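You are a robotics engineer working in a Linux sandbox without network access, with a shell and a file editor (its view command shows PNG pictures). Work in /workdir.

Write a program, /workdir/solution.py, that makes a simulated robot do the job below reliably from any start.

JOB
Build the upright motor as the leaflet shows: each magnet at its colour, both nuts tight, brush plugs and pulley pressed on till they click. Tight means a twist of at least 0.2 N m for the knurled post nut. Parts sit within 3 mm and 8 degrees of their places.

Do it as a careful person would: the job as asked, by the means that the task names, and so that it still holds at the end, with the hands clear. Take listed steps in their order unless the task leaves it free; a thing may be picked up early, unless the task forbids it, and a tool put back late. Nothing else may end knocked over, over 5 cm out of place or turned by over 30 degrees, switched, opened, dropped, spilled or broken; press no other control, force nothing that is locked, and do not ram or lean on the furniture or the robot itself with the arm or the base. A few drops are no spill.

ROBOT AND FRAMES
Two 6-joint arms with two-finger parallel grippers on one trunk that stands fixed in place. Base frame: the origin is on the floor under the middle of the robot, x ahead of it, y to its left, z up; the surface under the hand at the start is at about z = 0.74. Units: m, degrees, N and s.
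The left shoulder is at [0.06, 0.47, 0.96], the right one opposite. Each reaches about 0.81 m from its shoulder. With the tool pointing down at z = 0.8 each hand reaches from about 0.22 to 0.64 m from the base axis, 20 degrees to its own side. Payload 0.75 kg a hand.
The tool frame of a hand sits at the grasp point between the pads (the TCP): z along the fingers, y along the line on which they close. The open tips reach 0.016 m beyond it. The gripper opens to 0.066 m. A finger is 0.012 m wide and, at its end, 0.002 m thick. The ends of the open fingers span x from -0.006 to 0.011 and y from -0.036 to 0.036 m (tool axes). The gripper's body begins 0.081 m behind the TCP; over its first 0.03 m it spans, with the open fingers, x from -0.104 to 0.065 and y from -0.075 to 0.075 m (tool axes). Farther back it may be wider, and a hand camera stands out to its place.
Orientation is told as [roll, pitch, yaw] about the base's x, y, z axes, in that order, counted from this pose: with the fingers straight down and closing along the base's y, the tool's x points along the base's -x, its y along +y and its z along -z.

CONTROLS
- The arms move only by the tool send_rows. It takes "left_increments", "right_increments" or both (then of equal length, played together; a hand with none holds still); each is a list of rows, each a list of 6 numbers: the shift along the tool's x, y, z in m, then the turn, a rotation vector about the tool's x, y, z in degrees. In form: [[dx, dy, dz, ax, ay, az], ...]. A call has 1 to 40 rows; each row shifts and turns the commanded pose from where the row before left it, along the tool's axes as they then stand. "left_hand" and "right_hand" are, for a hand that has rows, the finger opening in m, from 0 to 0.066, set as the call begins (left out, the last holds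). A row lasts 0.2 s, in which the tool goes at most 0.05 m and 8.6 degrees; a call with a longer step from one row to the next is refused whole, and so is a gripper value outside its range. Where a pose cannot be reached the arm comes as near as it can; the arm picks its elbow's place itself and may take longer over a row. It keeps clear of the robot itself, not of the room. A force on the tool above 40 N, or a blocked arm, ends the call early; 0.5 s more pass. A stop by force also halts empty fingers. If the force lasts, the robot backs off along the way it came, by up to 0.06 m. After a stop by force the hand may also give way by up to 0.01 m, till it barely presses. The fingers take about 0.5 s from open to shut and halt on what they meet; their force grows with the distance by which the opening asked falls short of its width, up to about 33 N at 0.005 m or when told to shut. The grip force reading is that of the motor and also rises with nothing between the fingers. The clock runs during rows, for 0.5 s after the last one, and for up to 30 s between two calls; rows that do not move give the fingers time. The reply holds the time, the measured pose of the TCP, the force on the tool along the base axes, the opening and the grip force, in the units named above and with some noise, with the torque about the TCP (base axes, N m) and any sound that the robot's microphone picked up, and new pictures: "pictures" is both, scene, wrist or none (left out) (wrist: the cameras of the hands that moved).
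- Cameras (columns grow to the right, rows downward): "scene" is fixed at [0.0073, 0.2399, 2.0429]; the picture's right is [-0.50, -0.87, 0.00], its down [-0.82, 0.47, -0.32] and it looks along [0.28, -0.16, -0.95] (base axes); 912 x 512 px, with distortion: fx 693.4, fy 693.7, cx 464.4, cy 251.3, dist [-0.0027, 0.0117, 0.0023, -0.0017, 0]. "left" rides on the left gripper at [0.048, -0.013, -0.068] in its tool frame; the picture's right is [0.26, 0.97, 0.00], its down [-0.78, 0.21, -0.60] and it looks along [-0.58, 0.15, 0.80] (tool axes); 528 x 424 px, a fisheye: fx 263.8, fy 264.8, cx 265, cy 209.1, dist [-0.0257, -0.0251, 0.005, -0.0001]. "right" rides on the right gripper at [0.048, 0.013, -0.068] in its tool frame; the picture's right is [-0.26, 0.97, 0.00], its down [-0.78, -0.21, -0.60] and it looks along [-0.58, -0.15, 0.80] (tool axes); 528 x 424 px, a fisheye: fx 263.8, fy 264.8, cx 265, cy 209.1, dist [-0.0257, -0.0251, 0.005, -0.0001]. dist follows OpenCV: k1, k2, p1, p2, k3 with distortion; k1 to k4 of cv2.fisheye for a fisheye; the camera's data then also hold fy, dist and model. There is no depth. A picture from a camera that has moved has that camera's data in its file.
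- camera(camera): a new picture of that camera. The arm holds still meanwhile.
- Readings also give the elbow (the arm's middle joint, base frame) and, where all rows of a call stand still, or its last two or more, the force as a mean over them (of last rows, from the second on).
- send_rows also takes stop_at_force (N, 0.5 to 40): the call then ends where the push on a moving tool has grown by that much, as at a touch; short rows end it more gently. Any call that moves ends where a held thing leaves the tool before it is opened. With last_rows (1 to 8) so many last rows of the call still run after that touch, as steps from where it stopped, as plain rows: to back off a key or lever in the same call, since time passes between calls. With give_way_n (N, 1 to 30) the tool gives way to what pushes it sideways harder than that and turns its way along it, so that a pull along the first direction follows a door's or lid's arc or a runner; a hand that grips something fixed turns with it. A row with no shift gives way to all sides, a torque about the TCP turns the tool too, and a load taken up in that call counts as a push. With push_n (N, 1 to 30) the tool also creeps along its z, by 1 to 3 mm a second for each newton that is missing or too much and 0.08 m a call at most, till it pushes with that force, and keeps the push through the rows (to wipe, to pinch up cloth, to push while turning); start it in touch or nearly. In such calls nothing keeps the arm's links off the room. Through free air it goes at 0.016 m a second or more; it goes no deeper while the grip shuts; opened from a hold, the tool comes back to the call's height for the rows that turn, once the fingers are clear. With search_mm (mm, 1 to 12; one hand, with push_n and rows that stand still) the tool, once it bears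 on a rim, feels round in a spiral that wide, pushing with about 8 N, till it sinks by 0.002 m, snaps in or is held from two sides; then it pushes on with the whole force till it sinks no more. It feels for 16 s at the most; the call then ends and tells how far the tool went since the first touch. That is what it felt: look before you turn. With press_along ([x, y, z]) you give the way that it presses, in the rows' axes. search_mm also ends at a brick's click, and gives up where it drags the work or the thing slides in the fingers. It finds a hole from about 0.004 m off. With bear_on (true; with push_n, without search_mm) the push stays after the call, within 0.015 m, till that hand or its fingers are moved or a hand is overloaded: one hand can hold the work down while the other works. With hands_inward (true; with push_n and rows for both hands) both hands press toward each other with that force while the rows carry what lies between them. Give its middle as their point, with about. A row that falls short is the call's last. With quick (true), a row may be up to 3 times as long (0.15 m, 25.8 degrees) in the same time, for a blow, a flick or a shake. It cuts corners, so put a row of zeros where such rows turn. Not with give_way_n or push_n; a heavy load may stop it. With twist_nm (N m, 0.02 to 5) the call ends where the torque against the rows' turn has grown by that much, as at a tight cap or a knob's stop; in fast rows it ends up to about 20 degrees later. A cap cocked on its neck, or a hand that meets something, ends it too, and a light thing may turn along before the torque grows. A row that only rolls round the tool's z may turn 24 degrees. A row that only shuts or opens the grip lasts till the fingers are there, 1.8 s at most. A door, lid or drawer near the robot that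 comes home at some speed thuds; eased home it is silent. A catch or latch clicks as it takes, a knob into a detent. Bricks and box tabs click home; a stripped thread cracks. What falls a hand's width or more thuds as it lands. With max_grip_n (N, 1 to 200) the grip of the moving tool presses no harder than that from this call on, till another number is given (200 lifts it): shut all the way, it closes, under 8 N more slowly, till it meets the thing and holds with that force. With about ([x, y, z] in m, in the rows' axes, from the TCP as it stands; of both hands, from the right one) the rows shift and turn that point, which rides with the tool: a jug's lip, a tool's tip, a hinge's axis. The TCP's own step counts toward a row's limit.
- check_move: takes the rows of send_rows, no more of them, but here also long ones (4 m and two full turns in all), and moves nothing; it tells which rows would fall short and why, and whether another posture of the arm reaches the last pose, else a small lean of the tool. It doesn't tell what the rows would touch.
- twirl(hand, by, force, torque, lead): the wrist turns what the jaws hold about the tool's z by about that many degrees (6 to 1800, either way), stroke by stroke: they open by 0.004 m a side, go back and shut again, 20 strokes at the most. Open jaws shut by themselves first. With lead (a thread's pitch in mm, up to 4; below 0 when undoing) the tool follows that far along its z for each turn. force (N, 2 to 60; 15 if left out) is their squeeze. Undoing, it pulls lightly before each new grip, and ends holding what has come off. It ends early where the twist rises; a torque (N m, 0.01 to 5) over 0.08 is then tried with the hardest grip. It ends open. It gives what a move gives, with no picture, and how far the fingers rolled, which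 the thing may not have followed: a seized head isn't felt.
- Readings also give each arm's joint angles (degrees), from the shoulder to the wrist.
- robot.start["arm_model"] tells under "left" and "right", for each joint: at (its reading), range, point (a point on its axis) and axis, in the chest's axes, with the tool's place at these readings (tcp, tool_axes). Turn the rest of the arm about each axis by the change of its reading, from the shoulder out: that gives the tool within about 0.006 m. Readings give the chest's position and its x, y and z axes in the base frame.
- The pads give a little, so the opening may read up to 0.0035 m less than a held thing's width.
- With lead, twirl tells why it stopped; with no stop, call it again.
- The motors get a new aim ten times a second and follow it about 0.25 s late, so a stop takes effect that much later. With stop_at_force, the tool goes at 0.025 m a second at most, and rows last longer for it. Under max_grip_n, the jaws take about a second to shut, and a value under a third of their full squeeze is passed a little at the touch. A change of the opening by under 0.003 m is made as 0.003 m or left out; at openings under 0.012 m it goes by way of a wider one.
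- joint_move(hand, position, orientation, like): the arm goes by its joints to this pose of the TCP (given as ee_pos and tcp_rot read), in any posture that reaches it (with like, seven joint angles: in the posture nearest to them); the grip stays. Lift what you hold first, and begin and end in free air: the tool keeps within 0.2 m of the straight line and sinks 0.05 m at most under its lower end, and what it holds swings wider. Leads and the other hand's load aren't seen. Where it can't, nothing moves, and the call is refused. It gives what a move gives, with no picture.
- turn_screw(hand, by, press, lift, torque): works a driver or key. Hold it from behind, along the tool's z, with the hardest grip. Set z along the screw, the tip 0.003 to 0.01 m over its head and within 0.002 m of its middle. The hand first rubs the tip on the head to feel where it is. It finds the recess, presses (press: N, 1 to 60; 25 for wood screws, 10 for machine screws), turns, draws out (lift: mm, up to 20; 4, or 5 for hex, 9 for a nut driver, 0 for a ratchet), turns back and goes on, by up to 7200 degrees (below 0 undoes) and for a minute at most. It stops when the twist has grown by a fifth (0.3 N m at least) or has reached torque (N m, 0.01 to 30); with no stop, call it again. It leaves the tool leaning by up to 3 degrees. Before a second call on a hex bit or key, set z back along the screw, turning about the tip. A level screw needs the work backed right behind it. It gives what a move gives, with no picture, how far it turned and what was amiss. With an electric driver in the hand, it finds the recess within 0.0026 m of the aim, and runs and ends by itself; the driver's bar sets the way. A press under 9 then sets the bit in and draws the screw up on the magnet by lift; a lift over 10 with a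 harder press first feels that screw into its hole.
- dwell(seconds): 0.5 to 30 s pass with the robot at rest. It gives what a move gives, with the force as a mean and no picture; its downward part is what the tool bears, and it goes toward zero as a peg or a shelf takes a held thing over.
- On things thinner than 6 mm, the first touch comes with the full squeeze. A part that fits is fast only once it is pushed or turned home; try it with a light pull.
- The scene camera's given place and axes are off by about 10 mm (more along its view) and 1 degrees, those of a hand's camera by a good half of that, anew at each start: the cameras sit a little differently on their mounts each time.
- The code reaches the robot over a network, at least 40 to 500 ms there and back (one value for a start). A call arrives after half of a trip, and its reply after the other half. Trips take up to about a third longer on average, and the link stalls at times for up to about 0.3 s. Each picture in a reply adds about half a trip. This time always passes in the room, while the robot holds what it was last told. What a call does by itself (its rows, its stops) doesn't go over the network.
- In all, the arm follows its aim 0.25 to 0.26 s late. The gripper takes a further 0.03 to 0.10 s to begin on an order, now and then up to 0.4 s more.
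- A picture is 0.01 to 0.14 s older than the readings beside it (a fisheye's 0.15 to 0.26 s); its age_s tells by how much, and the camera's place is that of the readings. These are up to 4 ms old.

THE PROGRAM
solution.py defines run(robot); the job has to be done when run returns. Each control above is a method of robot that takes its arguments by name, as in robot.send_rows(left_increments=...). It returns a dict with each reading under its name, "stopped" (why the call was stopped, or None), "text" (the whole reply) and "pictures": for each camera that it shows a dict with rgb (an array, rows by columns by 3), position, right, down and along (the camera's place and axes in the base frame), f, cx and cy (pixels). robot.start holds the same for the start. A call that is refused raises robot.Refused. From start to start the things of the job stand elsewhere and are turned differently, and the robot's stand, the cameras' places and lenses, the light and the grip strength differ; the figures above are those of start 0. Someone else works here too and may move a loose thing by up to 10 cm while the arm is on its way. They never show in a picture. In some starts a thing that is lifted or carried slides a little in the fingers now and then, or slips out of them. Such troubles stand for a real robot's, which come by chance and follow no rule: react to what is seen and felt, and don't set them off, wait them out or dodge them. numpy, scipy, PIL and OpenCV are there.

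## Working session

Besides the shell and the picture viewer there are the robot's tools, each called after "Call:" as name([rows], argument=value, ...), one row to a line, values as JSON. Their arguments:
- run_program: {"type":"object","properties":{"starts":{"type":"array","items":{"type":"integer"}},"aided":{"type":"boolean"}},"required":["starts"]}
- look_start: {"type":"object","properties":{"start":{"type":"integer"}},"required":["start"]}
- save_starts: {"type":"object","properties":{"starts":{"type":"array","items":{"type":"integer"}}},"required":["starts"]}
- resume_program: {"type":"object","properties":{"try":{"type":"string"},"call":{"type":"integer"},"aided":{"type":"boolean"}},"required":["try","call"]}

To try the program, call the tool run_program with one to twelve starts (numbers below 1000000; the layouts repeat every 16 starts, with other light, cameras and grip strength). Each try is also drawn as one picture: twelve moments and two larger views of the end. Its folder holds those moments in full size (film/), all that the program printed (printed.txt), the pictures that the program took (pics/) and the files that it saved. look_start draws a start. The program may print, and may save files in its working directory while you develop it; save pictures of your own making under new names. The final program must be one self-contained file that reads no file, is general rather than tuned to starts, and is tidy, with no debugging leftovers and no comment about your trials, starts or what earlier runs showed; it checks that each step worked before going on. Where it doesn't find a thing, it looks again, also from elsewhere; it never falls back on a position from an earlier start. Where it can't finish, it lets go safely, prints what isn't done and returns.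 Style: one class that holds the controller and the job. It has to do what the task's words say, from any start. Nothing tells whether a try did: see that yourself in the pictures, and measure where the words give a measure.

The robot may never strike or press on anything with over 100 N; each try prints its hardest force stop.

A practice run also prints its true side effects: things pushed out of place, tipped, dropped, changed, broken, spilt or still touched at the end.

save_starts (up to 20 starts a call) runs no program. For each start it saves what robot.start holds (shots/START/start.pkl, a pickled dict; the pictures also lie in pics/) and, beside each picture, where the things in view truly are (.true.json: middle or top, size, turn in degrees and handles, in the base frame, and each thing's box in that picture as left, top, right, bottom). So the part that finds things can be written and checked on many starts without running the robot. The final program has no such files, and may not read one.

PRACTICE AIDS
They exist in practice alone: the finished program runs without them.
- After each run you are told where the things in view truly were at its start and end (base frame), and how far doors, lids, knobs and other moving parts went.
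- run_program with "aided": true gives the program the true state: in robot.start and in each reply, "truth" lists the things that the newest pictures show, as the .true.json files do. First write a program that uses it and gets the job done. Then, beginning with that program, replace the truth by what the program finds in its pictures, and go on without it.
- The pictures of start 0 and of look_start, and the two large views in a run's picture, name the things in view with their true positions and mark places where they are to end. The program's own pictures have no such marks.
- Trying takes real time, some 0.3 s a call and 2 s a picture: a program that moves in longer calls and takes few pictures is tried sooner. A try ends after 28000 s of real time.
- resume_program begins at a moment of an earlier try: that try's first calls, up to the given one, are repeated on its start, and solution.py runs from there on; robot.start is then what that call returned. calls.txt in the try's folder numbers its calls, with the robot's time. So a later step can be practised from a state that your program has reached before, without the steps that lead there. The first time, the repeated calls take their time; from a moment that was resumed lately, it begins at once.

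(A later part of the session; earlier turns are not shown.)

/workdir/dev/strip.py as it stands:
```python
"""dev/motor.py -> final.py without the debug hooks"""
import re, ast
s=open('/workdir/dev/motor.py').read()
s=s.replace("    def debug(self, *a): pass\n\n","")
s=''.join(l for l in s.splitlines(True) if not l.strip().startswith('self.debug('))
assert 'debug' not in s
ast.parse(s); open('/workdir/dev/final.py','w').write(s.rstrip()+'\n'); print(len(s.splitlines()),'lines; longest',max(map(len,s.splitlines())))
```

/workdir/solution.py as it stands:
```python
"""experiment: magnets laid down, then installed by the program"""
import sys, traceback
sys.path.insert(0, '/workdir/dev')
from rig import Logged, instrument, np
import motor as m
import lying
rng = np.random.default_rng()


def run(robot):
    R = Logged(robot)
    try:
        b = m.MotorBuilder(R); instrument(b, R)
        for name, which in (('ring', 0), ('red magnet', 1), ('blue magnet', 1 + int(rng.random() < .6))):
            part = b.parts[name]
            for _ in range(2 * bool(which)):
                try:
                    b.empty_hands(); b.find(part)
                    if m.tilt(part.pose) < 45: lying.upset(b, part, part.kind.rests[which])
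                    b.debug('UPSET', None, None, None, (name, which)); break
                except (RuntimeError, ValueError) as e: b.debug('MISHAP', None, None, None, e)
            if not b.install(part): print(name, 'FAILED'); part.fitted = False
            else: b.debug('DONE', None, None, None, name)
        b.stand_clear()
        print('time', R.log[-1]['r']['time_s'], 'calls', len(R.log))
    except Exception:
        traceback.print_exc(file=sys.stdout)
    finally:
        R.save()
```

```bash
cd /workdir && W=200 dev/g 052_start211 216 250
```

```text
216 route blue magnet [('l', 0.7), ('l', 3.1)] 5.0 8.01 36.8
220 rest sup 0.92 n 111 blue magnet [1.07 0.51 -0.71 0. -0. -0.48]
223 rest sup 0.90 n 128 blue magnet [0.48 -0.1 -0.45 -0. -0. -0.06]
224 at grasp [0.78 -1.28 1.27 0.04 -0.02 0.07] -1.2 -30.03 62.9 [-0.3, 0.2, 2.1]
225 shut 35.3 32.8 [-1.4, 2.3, 2.5]
227 held sup 0.63 n 126 [0.01 -0.01 0. -0.35 0. -0.37] loose [0.02 0.02 0.2] slide -0.0 False
227 held sup 0.63 n 126 [0.01 -0.01 0. -0.4 0.01 -0.42] loose [0.02 0.02 0.22] slide -0.0 True
230 held sup 0.63 n 133 [2.14 -1.55 2. 1.03 0.07 4.67] loose [1.58 -2.61 -6.09] slide -2.47 False
230 held sup 0.70 n 130 [0.68 -0.22 0. 0.13 3. -0.34] loose [0.82 0.09 2.07] slide -0.0 True
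230 foot sup 0.76 n 375 [-0.21 0.41 0.22 -0.01 -0.01 0.15]
230 host sup 0.85 n 143 ring [0.06 1.09 0.01 -0. 0. 0.]
233 held sup 0.58 n 134 [0.08 -0.31 0. 0.49 0. -0.17] loose [-0.55 -1.46 -6.91] slide 0.0 False
233 held sup 0.70 n 130 [-1.44 1.75 0. -1.54 3.49 -6.01] loose [-1.38 1.88 2.94] slide 0.0 True
233 foot sup 0.74 n 359 [0.19 0.07 0. 0. 0.01 -0.02]
233 host sup 0.80 n 134 ring [0.11 1. 0.04 -0. 0. 0.]
234 dry [-0.48 0.58 5.15]
235 peck 45.69 [0. 0.] [-0.05 0.23 -4.32] [1.0, -2.1, 1.3] 35.3
236 slide 38.31 [-0.82 1.05 -3.66] [2.0, -3.6, 1.0]
237 slide 35.25 [-0.29 0.86 -1.53] [-1.3, 0.7, 1.7]
238 slide 32.19 [0.66 0.2 -0.79] [-1.6, 0.5, 1.2]
239 slide 29.13 [1.49 -0.36 0.87] [0.2, -1.5, 0.6]
240 slide 26.07 [-0.67 0.87 -0.9] [-0.9, 0.6, 1.2]
241 slide 23.01 [0.18 0.89 -0.08] [-1.6, 1.9, 1.6]
242 slide 19.95 [0.32 1.45 -0.59] [-0.6, 0.8, 3.7]
243 slide 16.89 [0.17 -0.15 0.01] [2.2, -0.9, 7.6]
246 foot sup 0.81 n 410 [-0.01 -0.32 0.06 0. 0.01 -0.16]
246 placed sup 0.43 n 105 [0.08 0.05 -0.03 -1.73 1.3 5.59]
249 foot sup 0.83 n 257 [-0.42 0.62 -0.39 0.01 -0.03 0.11]
249 placed sup 0.68 n 74 [-0.02 0.03 0.65 -1.34 -0.57 4.08]
249 DONE blue magnet t=810 [('red magne', [450, 79, 776], 90.0, 0), ('blue magn', [452, 40, 776], -83.0, 0), ('motor foo', [450, 60, 786], -90.0, 0)]
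```

```bash
cd /workdir && rm -rf src_052 && cp -r src src_052 && ./build && ./py dev/strip.py && cp dev/final.py solution.py && wc -l solution.py && awk 'length>125' solution.py | wc -l && grep -n "debug\|open(\|truth\|pickle" solution.py | head; python3 -c "import ast;ast.parse(open('/workdir/solution.py').read())" && head -30 solution.py && cat dev/fake2.py | head -20
```

```text
1819 lines; longest 125
1819 solution.py
0
"""Builds the upright motor. Lengths are in mm and angles in degrees; poses are 4 x 4 matrices."""
from functools import cache
from itertools import product
from types import SimpleNamespace as Record

import cv2
import numpy as np
from scipy.optimize import least_squares
from scipy.spatial import ConvexHull, Delaunay, KDTree
from scipy.spatial.transform import Rotation

# ------------------------------------------------------------------ poses and arm kinematics

HANDS = {'left': 1, 'right': -1}
UPPER_ARM, ELBOW_BEND = np.hypot(300, 60), np.degrees(np.arctan2(60, 300))
FOREARM, WRIST_TO_TCP = 300.0, 199.7
POINTING_DOWN = np.diag([-1.0, 1, -1, 1])


def shift(x=0.0, y=0.0, z=0.0):
    pose = np.eye(4)
    pose[:3, 3] = x, y, z
    return pose


def turn(axis, angle):
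    i, j = {'x': (1, 2), 'y': (2, 0), 'z': (0, 1)}[axis]
    pose = np.eye(4)
    pose[i, i] = pose[j, j] = np.cos(np.radians(angle))
    pose[j, i] = np.sin(np.radians(angle))
"""kinematic stand-in for the robot, to catch Python errors: ./py dev/fake.py START"""
from rig import *
import motor as m, sys, runpy, tempfile
class Ideal:
    class Refused(Exception): pass
    def __init__(s,n):
        s.start=pickle.load(open(f'/workdir/shots/{n}/start.pkl','rb')); s.start['truth']=layout(n); s.b=m.MotorBuilder(s); s.pose={h:s.b.reading(h) for h in m.HANDS}; s.w={h:.066 for h in m.HANDS}; s.t=0; s.n=0; s.twists=0; s.width=0
    def send_rows(s,**k):
        r=dict(s.start); r['stopped']=None; r['text']='x'; s.n+=1
        for h in m.HANDS:
            rows=k.get(h+'_increments')
            if rows is not None:
                assert 1<=len(rows)<=40,len(rows); s.t+=.2*len(rows)+.8
                for row in rows:
                    row=np.array(row,float); assert m.length(row[:3])<=.05 and (m.length(row[3:])<=8.6 or (not row[:5].any() and abs(row[5])<=24)),row
                    s.pose[h]=s.pose[h]@m.from_six(row*[1e3,1e3,1e3,1,1,1])
                    if m.length(m.apply(s.pose[h],[0,0,-m.WRIST_TO_TCP])-s.b.arms[h].shoulder)>602: print('REACH',s.n)
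                    q=m.joints(s.b.arms[h].shoulder,s.pose[h])
                    if abs(q[5])>178 or q[4]<10 or q[4]>125 or abs(q[3])>170: print('JOINT',s.n,q)
            if h+'_hand' in k: assert 0<=k[h+'_hand']<=.066; s.w[h]=k[h+'_hand'] or s.width/1e3
```

Call:
run_program(starts=[300,301,302,303,304,305,306,307])

```text
start 300: the program ran to its end; ended at 1699 s after 641 calls; force stops 0; side effects: none; picture: runs/053_start300/film.png
truly, at the start (base frame, m): steel yoke ring middle [0.541, 0.241, 0.756], turned -108.0 degrees; red magnet middle [0.392, 0.115, 0.759], turned -14.0 degrees; blue magnet middle [0.312, -0.136, 0.759], turned -79.0 degrees; copper armature middle [0.478, 0.114, 0.789], turned -38.0 degrees; white thrust collar middle [0.29, -0.212, 0.744], turned 1.0 degrees; brown bearing bridge middle [0.577, 0.056, 0.744], turned -115.0 degrees; knurled post nut middle [0.489, -0.192, 0.746], turned 13.0 degrees; knurled post nut middle [0.347, -0.236, 0.746], turned -175.0 degrees; black brush plug middle [0.661, -0.253, 0.746], turned -118.0 degrees; black brush plug middle [0.54, -0.253, 0.746], turned -159.0 degrees; yellow drive pulley middle [0.464, -0.241, 0.746], turned -115.0 degrees; motor foot middle [0.45, -0.04, 0.786], turned -90.0 degrees; drilled parts block middle [0.585, -0.14, 0.751], turned -90.0 degrees; blue mailer right inner wall middle [0.427, 0.286, 0.741], turned to 0.0 degrees (shut 90.0, open 0.0); blue mailer right wall top middle [0.427, 0.32, 0.741], turned to 0.0 degrees (shut 90.0, open 0.0); yellow panel plug middle [0.59, -0.602, 0.746], turned -90.0 degrees
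truly, at the end (base frame, m): steel yoke ring middle [0.448, -0.038, 0.77], turned 180.0 degrees; red magnet middle [0.448, -0.019, 0.776], turned 91.0 degrees; blue magnet middle [0.448, -0.058, 0.776], turned -90.0 degrees; copper armature middle [0.448, -0.038, 0.804], turned -36.0 degrees; brown bearing bridge middle [0.448, -0.038, 0.819], turned -89.0 degrees; knurled post nut middle [0.449, -0.084, 0.829], turned 25.0 degrees; knurled post nut middle [0.448, 0.008, 0.829], turned 121.0 degrees; black brush plug middle [0.448, -0.052, 0.822], turned 108.0 degrees; black brush plug middle [0.448, -0.023, 0.822], turned -75.0 degrees; yellow drive pulley middle [0.448, -0.038, 0.846], turned -114.0 degrees; blue mailer right front ear middle [0.335, 0.363, 0.741], turned to -0.0 degrees (shut 90.0, open 0.0); blue mailer front wall middle [0.334, 0.495, 0.741], turned to 0.0 degrees (shut 90.0, open 0.0); blue mailer right outer wall middle [0.427, 0.355, 0.741], turned to 0.0 degrees (shut 90.0, open 0.0); blue mailer middle [0.427, 0.495, 0.741], turned -90.0 degrees; blue mailer right wall top middle [0.427, 0.32, 0.741], turned to 0.0 degrees (shut 90.0, open 0.0); blue mailer right inner wall middle [0.427, 0.286, 0.741], turned to 0.0 degrees (shut 90.0, open 0.0)
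truly, parts that move: blue mailer right inner wall turns from 90 (shut) to 0 (open) degrees: 0 at the start, 0 to 0 on the way, 0 at the end; blue mailer right wall top turns from 90 (shut) to 0 (open) degrees: 0 at the start, 0 to 0 on the way, 0 at the end; blue mailer right front ear turns from 90 (shut) to 0 (open) degrees: -0 at the start, -0 to -0 on the way, -0 at the end; blue mailer right outer wall turns from 90 (shut) to 0 (open) degrees: 0 at the start, 0 to 0 on the way, 0 at the end; blue mailer right back ear turns from 90 (shut) to 0 (open) degrees: 0 at the start, 0 to 0 on the way, 0 at the end; blue mailer front wall turns from 90 (shut) to 0 (open) degrees: 0 at the start, 0 to 0 on the way, 0 at the end; blue mailer right lid wing turns from 90 (shut) to 0 (open) degrees: 0 at the start, 0 to 0 on the way, 0 at the end; blue mailer left front ear turns from 90 (shut) to 0 (open) degrees: -0 at the start, -0 to -0 on the way, -0 at the end
The motor is built.

start 301: the program ran to its end; ended at 1642 s after 538 calls; force stops 0; side effects: none; picture: runs/053_start301/film.png
truly, at the start (base frame, m): steel yoke ring middle [0.481, 0.306, 0.756], turned 70.0 degrees; red magnet middle [0.411, 0.301, 0.759], turned -25.0 degrees; blue magnet middle [0.383, 0.246, 0.759], turned 140.0 degrees; copper armature middle [0.442, 0.219, 0.789], turned 11.0 degrees; white thrust collar middle [0.434, 0.006, 0.744], turned -47.0 degrees; brown bearing bridge middle [0.636, 0.235, 0.744], turned -106.0 degrees; knurled post nut middle [0.408, 0.079, 0.746], turned -29.0 degrees; knurled post nut middle [0.426, -0.046, 0.746], turned -65.0 degrees; black brush plug middle [0.492, 0.002, 0.746], turned -137.0 degrees; black brush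 plug middle [0.662, -0.088, 0.746], turned -25.0 degrees; yellow drive pulley middle [0.506, -0.063, 0.746], turned -150.0 degrees; motor foot middle [0.5, 0.11, 0.786], turned -90.0 degrees; blue mailer right inner wall middle [0.477, 0.436, 0.741], turned to 0.0 degrees (shut 90.0, open 0.0); blue mailer right wall top middle [0.477, 0.47, 0.741], turned to 0.0 degrees (shut 90.0, open 0.0); blue mailer right front ear middle [0.385, 0.513, 0.741], turned to -0.0 degrees (shut 90.0, open 0.0); blue mailer right outer wall middle [0.477, 0.505, 0.741], turned to 0.0 degrees (shut 90.0, open 0.0)
truly, at the end (base frame, m): steel yoke ring middle [0.499, 0.111, 0.77], turned 25.0 degrees; red magnet middle [0.5, 0.13, 0.776], turned 85.0 degrees; blue magnet middle [0.5, 0.091, 0.776], turned -89.0 degrees; copper armature middle [0.5, 0.11, 0.804], turned -54.0 degrees; white thrust collar middle [0.5, 0.11, 0.81], turned -25.0 degrees; brown bearing bridge middle [0.648, 0.16, 0.744], turned -106.0 degrees; knurled post nut middle [0.408, 0.079, 0.746], turned -29.0 degrees; knurled post nut middle [0.426, -0.046, 0.746], turned -65.0 degrees; black brush plug middle [0.492, 0.002, 0.746], turned -137.0 degrees; black brush plug middle [0.662, -0.088, 0.746], turned -25.0 degrees; yellow drive pulley middle [0.506, -0.063, 0.746], turned -150.0 degrees; blue mailer right front ear middle [0.385, 0.513, 0.741], turned to -0.0 degrees (shut 90.0, open 0.0); blue mailer right inner wall middle [0.477, 0.436, 0.741], turned to 0.0 degrees (shut 90.0, open 0.0); blue mailer right wall top middle [0.477, 0.47, 0.741], turned to 0.0 degrees (shut 90.0, open 0.0); blue mailer right outer wall middle [0.477, 0.505, 0.741], turned to 0.0 degrees (shut 90.0, open 0.0); blue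 mailer front wall middle [0.384, 0.645, 0.741], turned to 0.0 degrees (shut 90.0, open 0.0)
truly, parts that move: blue mailer right inner wall turns from 90 (shut) to 0 (open) degrees: 0 at the start, 0 to 0 on the way, 0 at the end; blue mailer right wall top turns from 90 (shut) to 0 (open) degrees: 0 at the start, 0 to 0 on the way, 0 at the end; blue mailer right front ear turns from 90 (shut) to 0 (open) degrees: -0 at the start, -0 to -0 on the way, -0 at the end; blue mailer right outer wall turns from 90 (shut) to 0 (open) degrees: 0 at the start, 0 to 0 on the way, 0 at the end; blue mailer front wall turns from 90 (shut) to 0 (open) degrees: 0 at the start, 0 to 0 on the way, 0 at the end; blue mailer right back ear turns from 90 (shut) to 0 (open) degrees: 0 at the start, 0 to 0 on the way, 0 at the end; blue mailer right lid wing turns from 90 (shut) to 0 (open) degrees: 0 at the start, 0 to 0 on the way, 0 at the end
bridge: the bridge is not where it was
bridge: no arm can take the bridge to its place
bridge: no arm can take the bridge to its place
bridge: the motor foot is not seen in one place from all sides
bridge: no arm can take the bridge to its place
bridge: no arm can take the bridge to its place
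bridge: no arm can take the bridge to its place
bridge: no arm can take the bridge to its place
bridge: no arm can take the bridge to its place
Not done: bridge, left nut, right nut, left plug, right plug, pulley

start 302: the program ran to its end; ended at 1473 s after 500 calls; force stops 0; side effects: none; picture: runs/053_start302/film.png
truly, at the start (base frame, m): steel yoke ring middle [0.307, 0.088, 0.756], turned 74.0 degrees; red magnet middle [0.418, 0.125, 0.759], turned 68.0 degrees; blue magnet middle [0.382, 0.037, 0.759], turned -123.0 degrees; copper armature middle [0.526, -0.023, 0.789], turned -37.0 degrees; white thrust collar middle [0.335, -0.189, 0.744], turned 72.0 degrees; brown bearing bridge middle [0.553, 0.091, 0.744], turned 136.0 degrees; knurled post nut middle [0.251, -0.129, 0.746], turned 21.0 degrees; knurled post nut middle [0.31, -0.307, 0.746], turned -162.0 degrees; black brush plug middle [0.542, -0.154, 0.761], turned 87.0 degrees; black brush plug middle [0.479, -0.17, 0.746], turned 69.0 degrees; yellow drive pulley middle [0.398, -0.284, 0.746], turned -41.0 degrees; motor foot middle [0.4, -0.09, 0.786], turned -90.0 degrees; drilled parts block middle [0.543, -0.14, 0.751], turned -93.0 degrees; blue mailer right inner wall middle [0.377, 0.236, 0.741], turned to 0.0 degrees (shut 90.0, open 0.0); blue mailer right wall top middle [0.377, 0.27, 0.741], turned to 0.0 degrees (shut 90.0, open 0.0); blue mailer right front ear middle [0.285, 0.313, 0.741], turned to -0.0 degrees (shut 90.0, open 0.0)
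truly, at the end (base frame, m): steel yoke ring middle [0.398, -0.09, 0.77], turned 69.0 degrees; red magnet middle [0.398, -0.07, 0.776], turned 90.0 degrees; blue magnet middle [0.399, -0.11, 0.776], turned -87.0 degrees; copper armature middle [0.399, -0.09, 0.804], turned 9.0 degrees; brown bearing bridge middle [0.399, -0.09, 0.819], turned 91.0 degrees; knurled post nut middle [0.397, -0.044, 0.829], turned -2.0 degrees; knurled post nut middle [0.399, -0.136, 0.829], turned -153.0 degrees; black brush plug middle [0.399, -0.105, 0.822], turned 132.0 degrees; black brush plug middle [0.399, -0.076, 0.822], turned -78.0 degrees; yellow drive pulley middle [0.399, -0.09, 0.846], turned -26.0 degrees; blue mailer front wall middle [0.284, 0.445, 0.741], turned to 0.0 degrees (shut 90.0, open 0.0); blue mailer middle [0.377, 0.445, 0.741], turned -90.0 degrees; blue mailer right front ear middle [0.285, 0.313, 0.741], turned to -0.0 degrees (shut 90.0, open 0.0); blue mailer right outer wall middle [0.377, 0.305, 0.741], turned to 0.0 degrees (shut 90.0, open 0.0); blue mailer left front ear middle [0.285, 0.578, 0.741], turned to -0.0 degrees (shut 90.0, open 0.0); blue mailer right wall top middle [0.377, 0.27, 0.741], turned to 0.0 degrees (shut 90.0, open 0.0)
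truly, parts that move: blue mailer right inner wall turns from 90 (shut) to 0 (open) degrees: 0 at the start, 0 to 0 on the way, 0 at the end; blue mailer right wall top turns from 90 (shut) to 0 (open) degrees: 0 at the start, 0 to 0 on the way, 0 at the end; blue mailer right front ear turns from 90 (shut) to 0 (open) degrees: -0 at the start, -0 to -0 on the way, -0 at the end; blue mailer right outer wall turns from 90 (shut) to 0 (open) degrees: 0 at the start, 0 to 0 on the way, 0 at the end; blue mailer front wall turns from 90 (shut) to 0 (open) degrees: 0 at the start, 0 to 0 on the way, 0 at the end; blue mailer left front ear turns from 90 (shut) to 0 (open) degrees: -0 at the start, -0 to -0 on the way, -0 at the end; blue mailer right back ear turns from 90 (shut) to 0 (open) degrees: 0 at the start, 0 to 0 on the way, 0 at the end; blue mailer right lid wing turns from 90 (shut) to 0 (open) degrees: 0 at the start, 0 to 0 on the way, 0 at the end
The motor is built.

start 303: the program ran to its end; ended at 1570 s after 555 calls; force stops 0; side effects: none; picture: runs/053_start303/film.png
truly, at the start (base frame, m): steel yoke ring middle [0.464, 0.195, 0.756], turned -67.0 degrees; red magnet middle [0.441, 0.276, 0.759], turned 73.0 degrees; blue magnet middle [0.303, 0.107, 0.759], turned -97.0 degrees; copper armature middle [0.498, -0.129, 0.789], turned 131.0 degrees; white thrust collar middle [0.388, 0.289, 0.744], turned -5.0 degrees; brown bearing bridge middle [0.535, 0.179, 0.744], turned -89.0 degrees; knurled post nut middle [0.3, -0.019, 0.746], turned 62.0 degrees; knurled post nut middle [0.321, -0.11, 0.746], turned -96.0 degrees; black brush plug middle [0.571, 0.081, 0.746], turned 94.0 degrees; black brush plug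 middle [0.521, -0.036, 0.746], turned -21.0 degrees; yellow drive pulley middle [0.448, -0.063, 0.746], turned -48.0 degrees; blue mailer right inner wall middle [0.427, 0.386, 0.741], turned to 0.0 degrees (shut 90.0, open 0.0); blue mailer right wall top middle [0.427, 0.42, 0.741], turned to 0.0 degrees (shut 90.0, open 0.0); blue mailer right outer wall middle [0.427, 0.455, 0.741], turned to 0.0 degrees (shut 90.0, open 0.0); blue mailer right back ear middle [0.519, 0.463, 0.741], turned to 0.0 degrees (shut 90.0, open 0.0); blue mailer right front ear middle [0.335, 0.463, 0.741], turned to -0.0 degrees (shut 90.0, open 0.0)
truly, at the end (base frame, m): steel yoke ring middle [0.444, 0.058, 0.77], turned -102.0 degrees; red magnet middle [0.446, 0.077, 0.776], turned 85.0 degrees; blue magnet middle [0.443, 0.039, 0.776], turned -94.0 degrees; copper armature middle [0.445, 0.058, 0.804], turned 126.0 degrees; brown bearing bridge middle [0.445, 0.058, 0.819], turned -95.0 degrees; knurled post nut middle [0.448, 0.104, 0.829], turned 67.0 degrees; knurled post nut middle [0.441, 0.012, 0.829], turned -113.0 degrees; black brush plug middle [0.444, 0.043, 0.822], turned 97.0 degrees; black brush plug middle [0.446, 0.072, 0.822], turned -80.0 degrees; yellow drive pulley middle [0.445, 0.058, 0.846], turned -83.0 degrees; blue mailer right wall top middle [0.427, 0.42, 0.741], turned to 0.0 degrees (shut 90.0, open 0.0); blue mailer right inner wall middle [0.427, 0.386, 0.741], turned to 0.0 degrees (shut 90.0, open 0.0); blue mailer right outer wall middle [0.427, 0.455, 0.741], turned to 0.0 degrees (shut 90.0, open 0.0); blue mailer right back ear middle [0.519, 0.463, 0.741], turned to 0.0 degrees (shut 90.0, open 0.0); blue mailer back wall middle [0.52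, 0.595, 0.741], turned to -0.0 degrees (shut 90.0, open 0.0); yellow panel plug middle [0.59, -0.502, 0.746], turned -90.0 degrees
truly, parts that move: blue mailer right inner wall turns from 90 (shut) to 0 (open) degrees: 0 at the start, 0 to 0 on the way, 0 at the end; blue mailer right wall top turns from 90 (shut) to 0 (open) degrees: 0 at the start, 0 to 0 on the way, 0 at the end; blue mailer right outer wall turns from 90 (shut) to 0 (open) degrees: 0 at the start, 0 to 0 on the way, 0 at the end; blue mailer right back ear turns from 90 (shut) to 0 (open) degrees: 0 at the start, 0 to 0 on the way, 0 at the end; blue mailer right front ear turns from 90 (shut) to 0 (open) degrees: -0 at the start, -0 to -0 on the way, -0 at the end; blue mailer front wall turns from 90 (shut) to 0 (open) degrees: 0 at the start, 0 to 0 on the way, 0 at the end; blue mailer right lid wing turns from 90 (shut) to 0 (open) degrees: 0 at the start, 0 to 0 on the way, 0 at the end; blue mailer back wall turns from 90 (shut) to 0 (open) degrees: -0 at the start, -0 to -0 on the way, -0 at the end
The motor is built.

start 304: the program ran to its end; ended at 1315 s after 487 calls; force stops 0; side effects: none; picture: runs/053_start304/film.png
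truly, at the start (base frame, m): steel yoke ring middle [0.431, 0.235, 0.756], turned 164.0 degrees; red magnet middle [0.285, 0.132, 0.759], turned 174.0 degrees; blue magnet middle [0.29, 0.217, 0.759], turned -110.0 degrees; copper armature middle [0.4, -0.154, 0.789], turned 65.0 degrees; white thrust collar middle [0.383, -0.101, 0.744], turned -161.0 degrees; brown bearing bridge middle [0.582, 0.254, 0.744], turned -86.0 degrees; knurled post nut middle [0.24, -0.024, 0.746], turned -50.0 degrees; knurled post nut middle [0.289, -0.122, 0.746], turned 43.0 degrees; black brush plug middle [0.552, 0.074, 0.746], turned 16.0 degrees; black brush plug middle [0.405, -0.055, 0.746], turned 123.0 degrees; yellow drive pulley middle [0.454, -0.107, 0.746], turned -49.0 degrees; blue mailer right inner wall middle [0.377, 0.386, 0.741], turned to 0.0 degrees (shut 90.0, open 0.0); motor foot middle [0.4, 0.06, 0.786], turned -90.0 degrees; blue mailer right wall top middle [0.377, 0.42, 0.741], turned to 0.0 degrees (shut 90.0, open 0.0); blue mailer right outer wall middle [0.377, 0.455, 0.741], turned to 0.0 degrees (shut 90.0, open 0.0); blue mailer right front ear middle [0.285, 0.463, 0.741], turned to -0.0 degrees (shut 90.0, open 0.0)
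truly, at the end (base frame, m): steel yoke ring middle [0.397, 0.059, 0.77], turned 132.0 degrees; red magnet middle [0.398, 0.078, 0.776], turned 87.0 degrees; blue magnet middle [0.396, 0.041, 0.776], turned -88.0 degrees; copper armature middle [0.397, 0.06, 0.804], turned 48.0 degrees; brown bearing bridge middle [0.397, 0.06, 0.819], turned -92.0 degrees; knurled post nut middle [0.399, 0.106, 0.829], turned -71.0 degrees; knurled post nut middle [0.396, 0.014, 0.829], turned 96.0 degrees; black brush plug middle [0.397, 0.046, 0.822], turned 76.0 degrees; black brush plug middle [0.397, 0.075, 0.822], turned -92.0 degrees; yellow drive pulley middle [0.397, 0.06, 0.846], turned 25.0 degrees; blue mailer right front ear middle [0.285, 0.463, 0.741], turned to -0.0 degrees (shut 90.0, open 0.0); blue mailer right wall top middle [0.377, 0.42, 0.741], turned to 0.0 degrees (shut 90.0, open 0.0); blue mailer right outer wall middle [0.377, 0.455, 0.741], turned to 0.0 degrees (shut 90.0, open 0.0); blue mailer right inner wall middle [0.377, 0.386, 0.741], turned to 0.0 degrees (shut 90.0, open 0.0); blue mailer right back ear middle [0.469, 0.463, 0.741], turned to 0.0 degrees (shut 90.0, open 0.0); blue mailer front wall middle [0.284, 0.595, 0.741], turned to 0.0 degrees (shut 90.0, open 0.0)
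truly, parts that move: blue mailer right inner wall turns from 90 (shut) to 0 (open) degrees: 0 at the start, 0 to 0 on the way, 0 at the end; blue mailer right wall top turns from 90 (shut) to 0 (open) degrees: 0 at the start, 0 to 0 on the way, 0 at the end; blue mailer right outer wall turns from 90 (shut) to 0 (open) degrees: 0 at the start, 0 to 0 on the way, 0 at the end; blue mailer right front ear turns from 90 (shut) to 0 (open) degrees: -0 at the start, -0 to -0 on the way, -0 at the end; blue mailer right back ear turns from 90 (shut) to 0 (open) degrees: 0 at the start, 0 to 0 on the way, 0 at the end; blue mailer right lid wing turns from 90 (shut) to 0 (open) degrees: 0 at the start, 0 to 0 on the way, 0 at the end; blue mailer front wall turns from 90 (shut) to 0 (open) degrees: 0 at the start, 0 to 0 on the way, 0 at the end
The motor is built.

start 305: the program ran to its end; ended at 1674 s after 653 calls; force stops 0; side effects: none; picture: runs/053_start305/film.png
truly, at the start (base frame, m): steel yoke ring middle [0.581, 0.231, 0.756], turned 121.0 degrees; red magnet middle [0.427, 0.123, 0.759], turned -6.0 degrees; blue magnet middle [0.359, 0.124, 0.759], turned -163.0 degrees; copper armature middle [0.626, 0.102, 0.789], turned 138.0 degrees; white thrust collar middle [0.402, -0.092, 0.744], turned 176.0 degrees; brown bearing bridge middle [0.342, 0.006, 0.744], turned -86.0 degrees; knurled post nut middle [0.345, -0.098, 0.746], turned 29.0 degrees; knurled post nut middle [0.385, -0.148, 0.746], turned -160.0 degrees; black brush plug middle [0.605, -0.185, 0.746], turned -48.0 degrees; black brush plug middle [0.459, -0.093, 0.746], turned 155.0 degrees; yellow drive pulley middle [0.556, -0.091, 0.746], turned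 -134.0 degrees; motor foot middle [0.5, 0.01, 0.786], turned -90.0 degrees; blue mailer right inner wall middle [0.477, 0.336, 0.741], turned to 0.0 degrees (shut 90.0, open 0.0); blue mailer right wall top middle [0.477, 0.37, 0.741], turned to 0.0 degrees (shut 90.0, open 0.0); blue mailer right front ear middle [0.385, 0.413, 0.741], turned to -0.0 degrees (shut 90.0, open 0.0); blue mailer right outer wall middle [0.477, 0.405, 0.741], turned to 0.0 degrees (shut 90.0, open 0.0)
truly, at the end (base frame, m): steel yoke ring middle [0.499, 0.01, 0.77], turned 82.0 degrees; red magnet middle [0.499, 0.028, 0.776], turned 88.0 degrees; blue magnet middle [0.499, -0.009, 0.776], turned -90.0 degrees; copper armature middle [0.499, 0.009, 0.804], turned 100.0 degrees; brown bearing bridge middle [0.499, 0.01, 0.819], turned -91.0 degrees; knurled post nut middle [0.499, 0.055, 0.829], turned 36.0 degrees; knurled post nut middle [0.498, -0.037, 0.829], turned -112.0 degrees; black brush plug middle [0.499, -0.005, 0.822], turned -78.0 degrees; black brush plug middle [0.499, 0.024, 0.822], turned -106.0 degrees; yellow drive pulley middle [0.499, 0.009, 0.846], turned -135.0 degrees; blue mailer right front ear middle [0.385, 0.413, 0.741], turned to -0.0 degrees (shut 90.0, open 0.0); blue mailer front wall middle [0.384, 0.545, 0.741], turned to 0.0 degrees (shut 90.0, open 0.0); blue mailer right outer wall middle [0.477, 0.405, 0.741], turned to 0.0 degrees (shut 90.0, open 0.0); blue mailer right wall top middle [0.477, 0.37, 0.741], turned to 0.0 degrees (shut 90.0, open 0.0); blue mailer right inner wall middle [0.477, 0.336, 0.741], turned to 0.0 degrees (shut 90.0, open 0.0); blue mailer middle [0.477, 0.545, 0.741], turned -90.0 degrees
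truly, parts that move: blue mailer right inner wall turns from 90 (shut) to 0 (open) degrees: 0 at the start, 0 to 0 on the way, 0 at the end; blue mailer right wall top turns from 90 (shut) to 0 (open) degrees: 0 at the start, 0 to 0 on the way, 0 at the end; blue mailer right front ear turns from 90 (shut) to 0 (open) degrees: -0 at the start, -0 to -0 on the way, -0 at the end; blue mailer right outer wall turns from 90 (shut) to 0 (open) degrees: 0 at the start, 0 to 0 on the way, 0 at the end; blue mailer front wall turns from 90 (shut) to 0 (open) degrees: 0 at the start, 0 to 0 on the way, 0 at the end; blue mailer right back ear turns from 90 (shut) to 0 (open) degrees: 0 at the start, 0 to 0 on the way, 0 at the end; blue mailer right lid wing turns from 90 (shut) to 0 (open) degrees: 0 at the start, 0 to 0 on the way, 0 at the end
armature: the armature is not between the fingers any more
left nut: the left nut is not where it was
The motor is built.

start 306: the program ran to its end; ended at 2304 s after 753 calls; force stops 0; side effects: none; picture: runs/053_start306/film.png
truly, at the start (base frame, m): steel yoke ring middle [0.55, 0.205, 0.756], turned -104.0 degrees; red magnet middle [0.357, 0.3, 0.759], turned 123.0 degrees; blue magnet middle [0.364, 0.117, 0.759], turned -16.0 degrees; copper armature middle [0.424, -0.112, 0.789], turned -26.0 degrees; white thrust collar middle [0.36, 0.066, 0.744], turned -133.0 degrees; brown bearing bridge middle [0.466, 0.306, 0.744], turned -100.0 degrees; knurled post nut middle [0.305, -0.003, 0.746], turned 36.0 degrees; knurled post nut middle [0.435, -0.026, 0.746], turned 57.0 degrees; black brush plug middle [0.555, 0.101, 0.746], turned 16.0 degrees; black brush plug middle [0.551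, -0.062, 0.746], turned 14.0 degrees; yellow drive pulley middle [0.489, -0.112, 0.746], turned 71.0 degrees; blue mailer right inner wall middle [0.427, 0.436, 0.741], turned to 0.0 degrees (shut 90.0, open 0.0); blue mailer right wall top middle [0.427, 0.47, 0.741], turned to 0.0 degrees (shut 90.0, open 0.0); motor foot middle [0.45, 0.11, 0.786], turned -90.0 degrees; blue mailer right outer wall middle [0.427, 0.505, 0.741], turned to 0.0 degrees (shut 90.0, open 0.0); blue mailer right front ear middle [0.335, 0.513, 0.741], turned to -0.0 degrees (shut 90.0, open 0.0)
truly, at the end (base frame, m): steel yoke ring middle [0.447, 0.11, 0.77], turned -134.0 degrees; red magnet middle [0.448, 0.128, 0.776], turned 88.0 degrees; blue magnet middle [0.448, 0.091, 0.776], turned -90.0 degrees; copper armature middle [0.448, 0.11, 0.804], turned 44.0 degrees; brown bearing bridge middle [0.447, 0.109, 0.819], turned -91.0 degrees; knurled post nut middle [0.447, 0.064, 0.829], turned 44.0 degrees; knurled post nut middle [0.449, 0.156, 0.829], turned 110.0 degrees; black brush plug middle [0.448, 0.124, 0.822], turned -136.0 degrees; black brush plug middle [0.447, 0.095, 0.822], turned -106.0 degrees; yellow drive pulley middle [0.448, 0.11, 0.846], turned 89.0 degrees; blue mailer right inner wall middle [0.427, 0.436, 0.741], turned to 0.0 degrees (shut 90.0, open 0.0); blue mailer right wall top middle [0.427, 0.47, 0.741], turned to 0.0 degrees (shut 90.0, open 0.0); blue mailer right outer wall middle [0.427, 0.505, 0.741], turned to 0.0 degrees (shut 90.0, open 0.0); blue mailer right back ear middle [0.519, 0.513, 0.741], turned to 0.0 degrees (shut 90.0, open 0.0); yellow panel plug middle [0.59, -0.452, 0.746], turned -90.0 degrees; blue mailer back wall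 middle [0.52, 0.645, 0.741], turned to -0.0 degrees (shut 90.0, open 0.0)
truly, parts that move: blue mailer right inner wall turns from 90 (shut) to 0 (open) degrees: 0 at the start, 0 to 0 on the way, 0 at the end; blue mailer right wall top turns from 90 (shut) to 0 (open) degrees: 0 at the start, 0 to 0 on the way, 0 at the end; blue mailer right outer wall turns from 90 (shut) to 0 (open) degrees: 0 at the start, 0 to 0 on the way, 0 at the end; blue mailer right front ear turns from 90 (shut) to 0 (open) degrees: -0 at the start, -0 to -0 on the way, -0 at the end; blue mailer front wall turns from 90 (shut) to 0 (open) degrees: 0 at the start, 0 to 0 on the way, 0 at the end; blue mailer right back ear turns from 90 (shut) to 0 (open) degrees: 0 at the start, 0 to 0 on the way, 0 at the end; blue mailer right lid wing turns from 90 (shut) to 0 (open) degrees: 0 at the start, 0 to 0 on the way, 0 at the end; blue mailer back wall turns from 90 (shut) to 0 (open) degrees: -0 at the start, -0 to -0 on the way, -0 at the end
red magnet: the red magnet is not between the fingers any more
blue magnet: the blue magnet has turned between the fingers
armature: the armature is not between the fingers any more
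armature: no arm can take the armature to its place
armature: no arm can take the armature to its place
left nut: the left nut is not between the fingers any more
The motor is built.

start 307: the program ran to its end; ended at 1477 s after 538 calls; force stops 0; side effects: none; picture: runs/053_start307/film.png
truly, at the start (base frame, m): steel yoke ring middle [0.33, 0.095, 0.756], turned 106.0 degrees; red magnet middle [0.369, 0.251, 0.759], turned -68.0 degrees; blue magnet middle [0.432, 0.161, 0.759], turned -71.0 degrees; copper armature middle [0.427, 0.267, 0.789], turned -91.0 degrees; white thrust collar middle [0.32, 0.011, 0.744], turned -51.0 degrees; brown bearing bridge middle [0.568, 0.235, 0.744], turned -121.0 degrees; knurled post nut middle [0.388, -0.074, 0.746], turned 125.0 degrees; knurled post nut middle [0.337, -0.056, 0.746], turned -14.0 degrees; black brush plug middle [0.512, -0.05, 0.746], turned 151.0 degrees; black brush plug middle [0.47, -0.067, 0.746], turned -77.0 degrees; yellow drive pulley middle [0.339, -0.154, 0.746], turned -6.0 degrees; drilled parts block middle [0.552, -0.028, 0.751], turned -82.0 degrees; motor foot middle [0.45, 0.06, 0.786], turned -90.0 degrees; yellow panel plug middle [0.59, -0.502, 0.746], turned -90.0 degrees; leaflet middle [0.761, 0.047, 0.873], turned -98.0 degrees
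truly, at the end (base frame, m): steel yoke ring middle [0.449, 0.06, 0.77], turned 100.0 degrees; red magnet middle [0.451, 0.08, 0.776], turned 83.0 degrees; blue magnet middle [0.448, 0.042, 0.776], turned -97.0 degrees; copper armature middle [0.45, 0.06, 0.804], turned -144.0 degrees; brown bearing bridge middle [0.45, 0.06, 0.819], turned 83.0 degrees; knurled post nut middle [0.456, 0.106, 0.829], turned 128.0 degrees; knurled post nut middle [0.444, 0.015, 0.829], turned -10.0 degrees; black brush plug middle [0.452, 0.074, 0.822], turned -142.0 degrees; black brush plug middle [0.449, 0.046, 0.822], turned 113.0 degrees; yellow drive pulley middle [0.45, 0.06, 0.846], turned -159.0 degrees; blue mailer right wall top middle [0.427, 0.42, 0.741], turned to 0.0 degrees (shut 90.0, open 0.0); blue mailer right inner wall middle [0.427, 0.386, 0.741], turned to 0.0 degrees (shut 90.0, open 0.0); blue mailer right outer wall middle [0.427, 0.455, 0.741], turned to 0.0 degrees (shut 90.0, open 0.0); blue mailer right back ear middle [0.519, 0.463, 0.741], turned to 0.0 degrees (shut 90.0, open 0.0); yellow panel plug middle [0.59, -0.502, 0.746], turned -90.0 degrees; blue mailer right lid wing middle [0.612, 0.475, 0.741], turned to 0.0 degrees (shut 90.0, open 0.0)
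truly, parts that move: blue mailer right front ear turns from 90 (shut) to 0 (open) degrees: -0 at the start, -0 to -0 on the way, -0 at the end; blue mailer right inner wall turns from 90 (shut) to 0 (open) degrees: 0 at the start, 0 to 0 on the way, 0 at the end; blue mailer right wall top turns from 90 (shut) to 0 (open) degrees: 0 at the start, 0 to 0 on the way, 0 at the end; blue mailer right outer wall turns from 90 (shut) to 0 (open) degrees: 0 at the start, 0 to 0 on the way, 0 at the end; blue mailer front wall turns from 90 (shut) to 0 (open) degrees: 0 at the start, 0 to 0 on the way, 0 at the end; blue mailer right back ear turns from 90 (shut) to 0 (open) degrees: 0 at the start, 0 to 0 on the way, 0 at the end; blue mailer right lid wing turns from 90 (shut) to 0 (open) degrees: 0 at the start, 0 to 0 on the way, 0 at the end
The motor is built.
```

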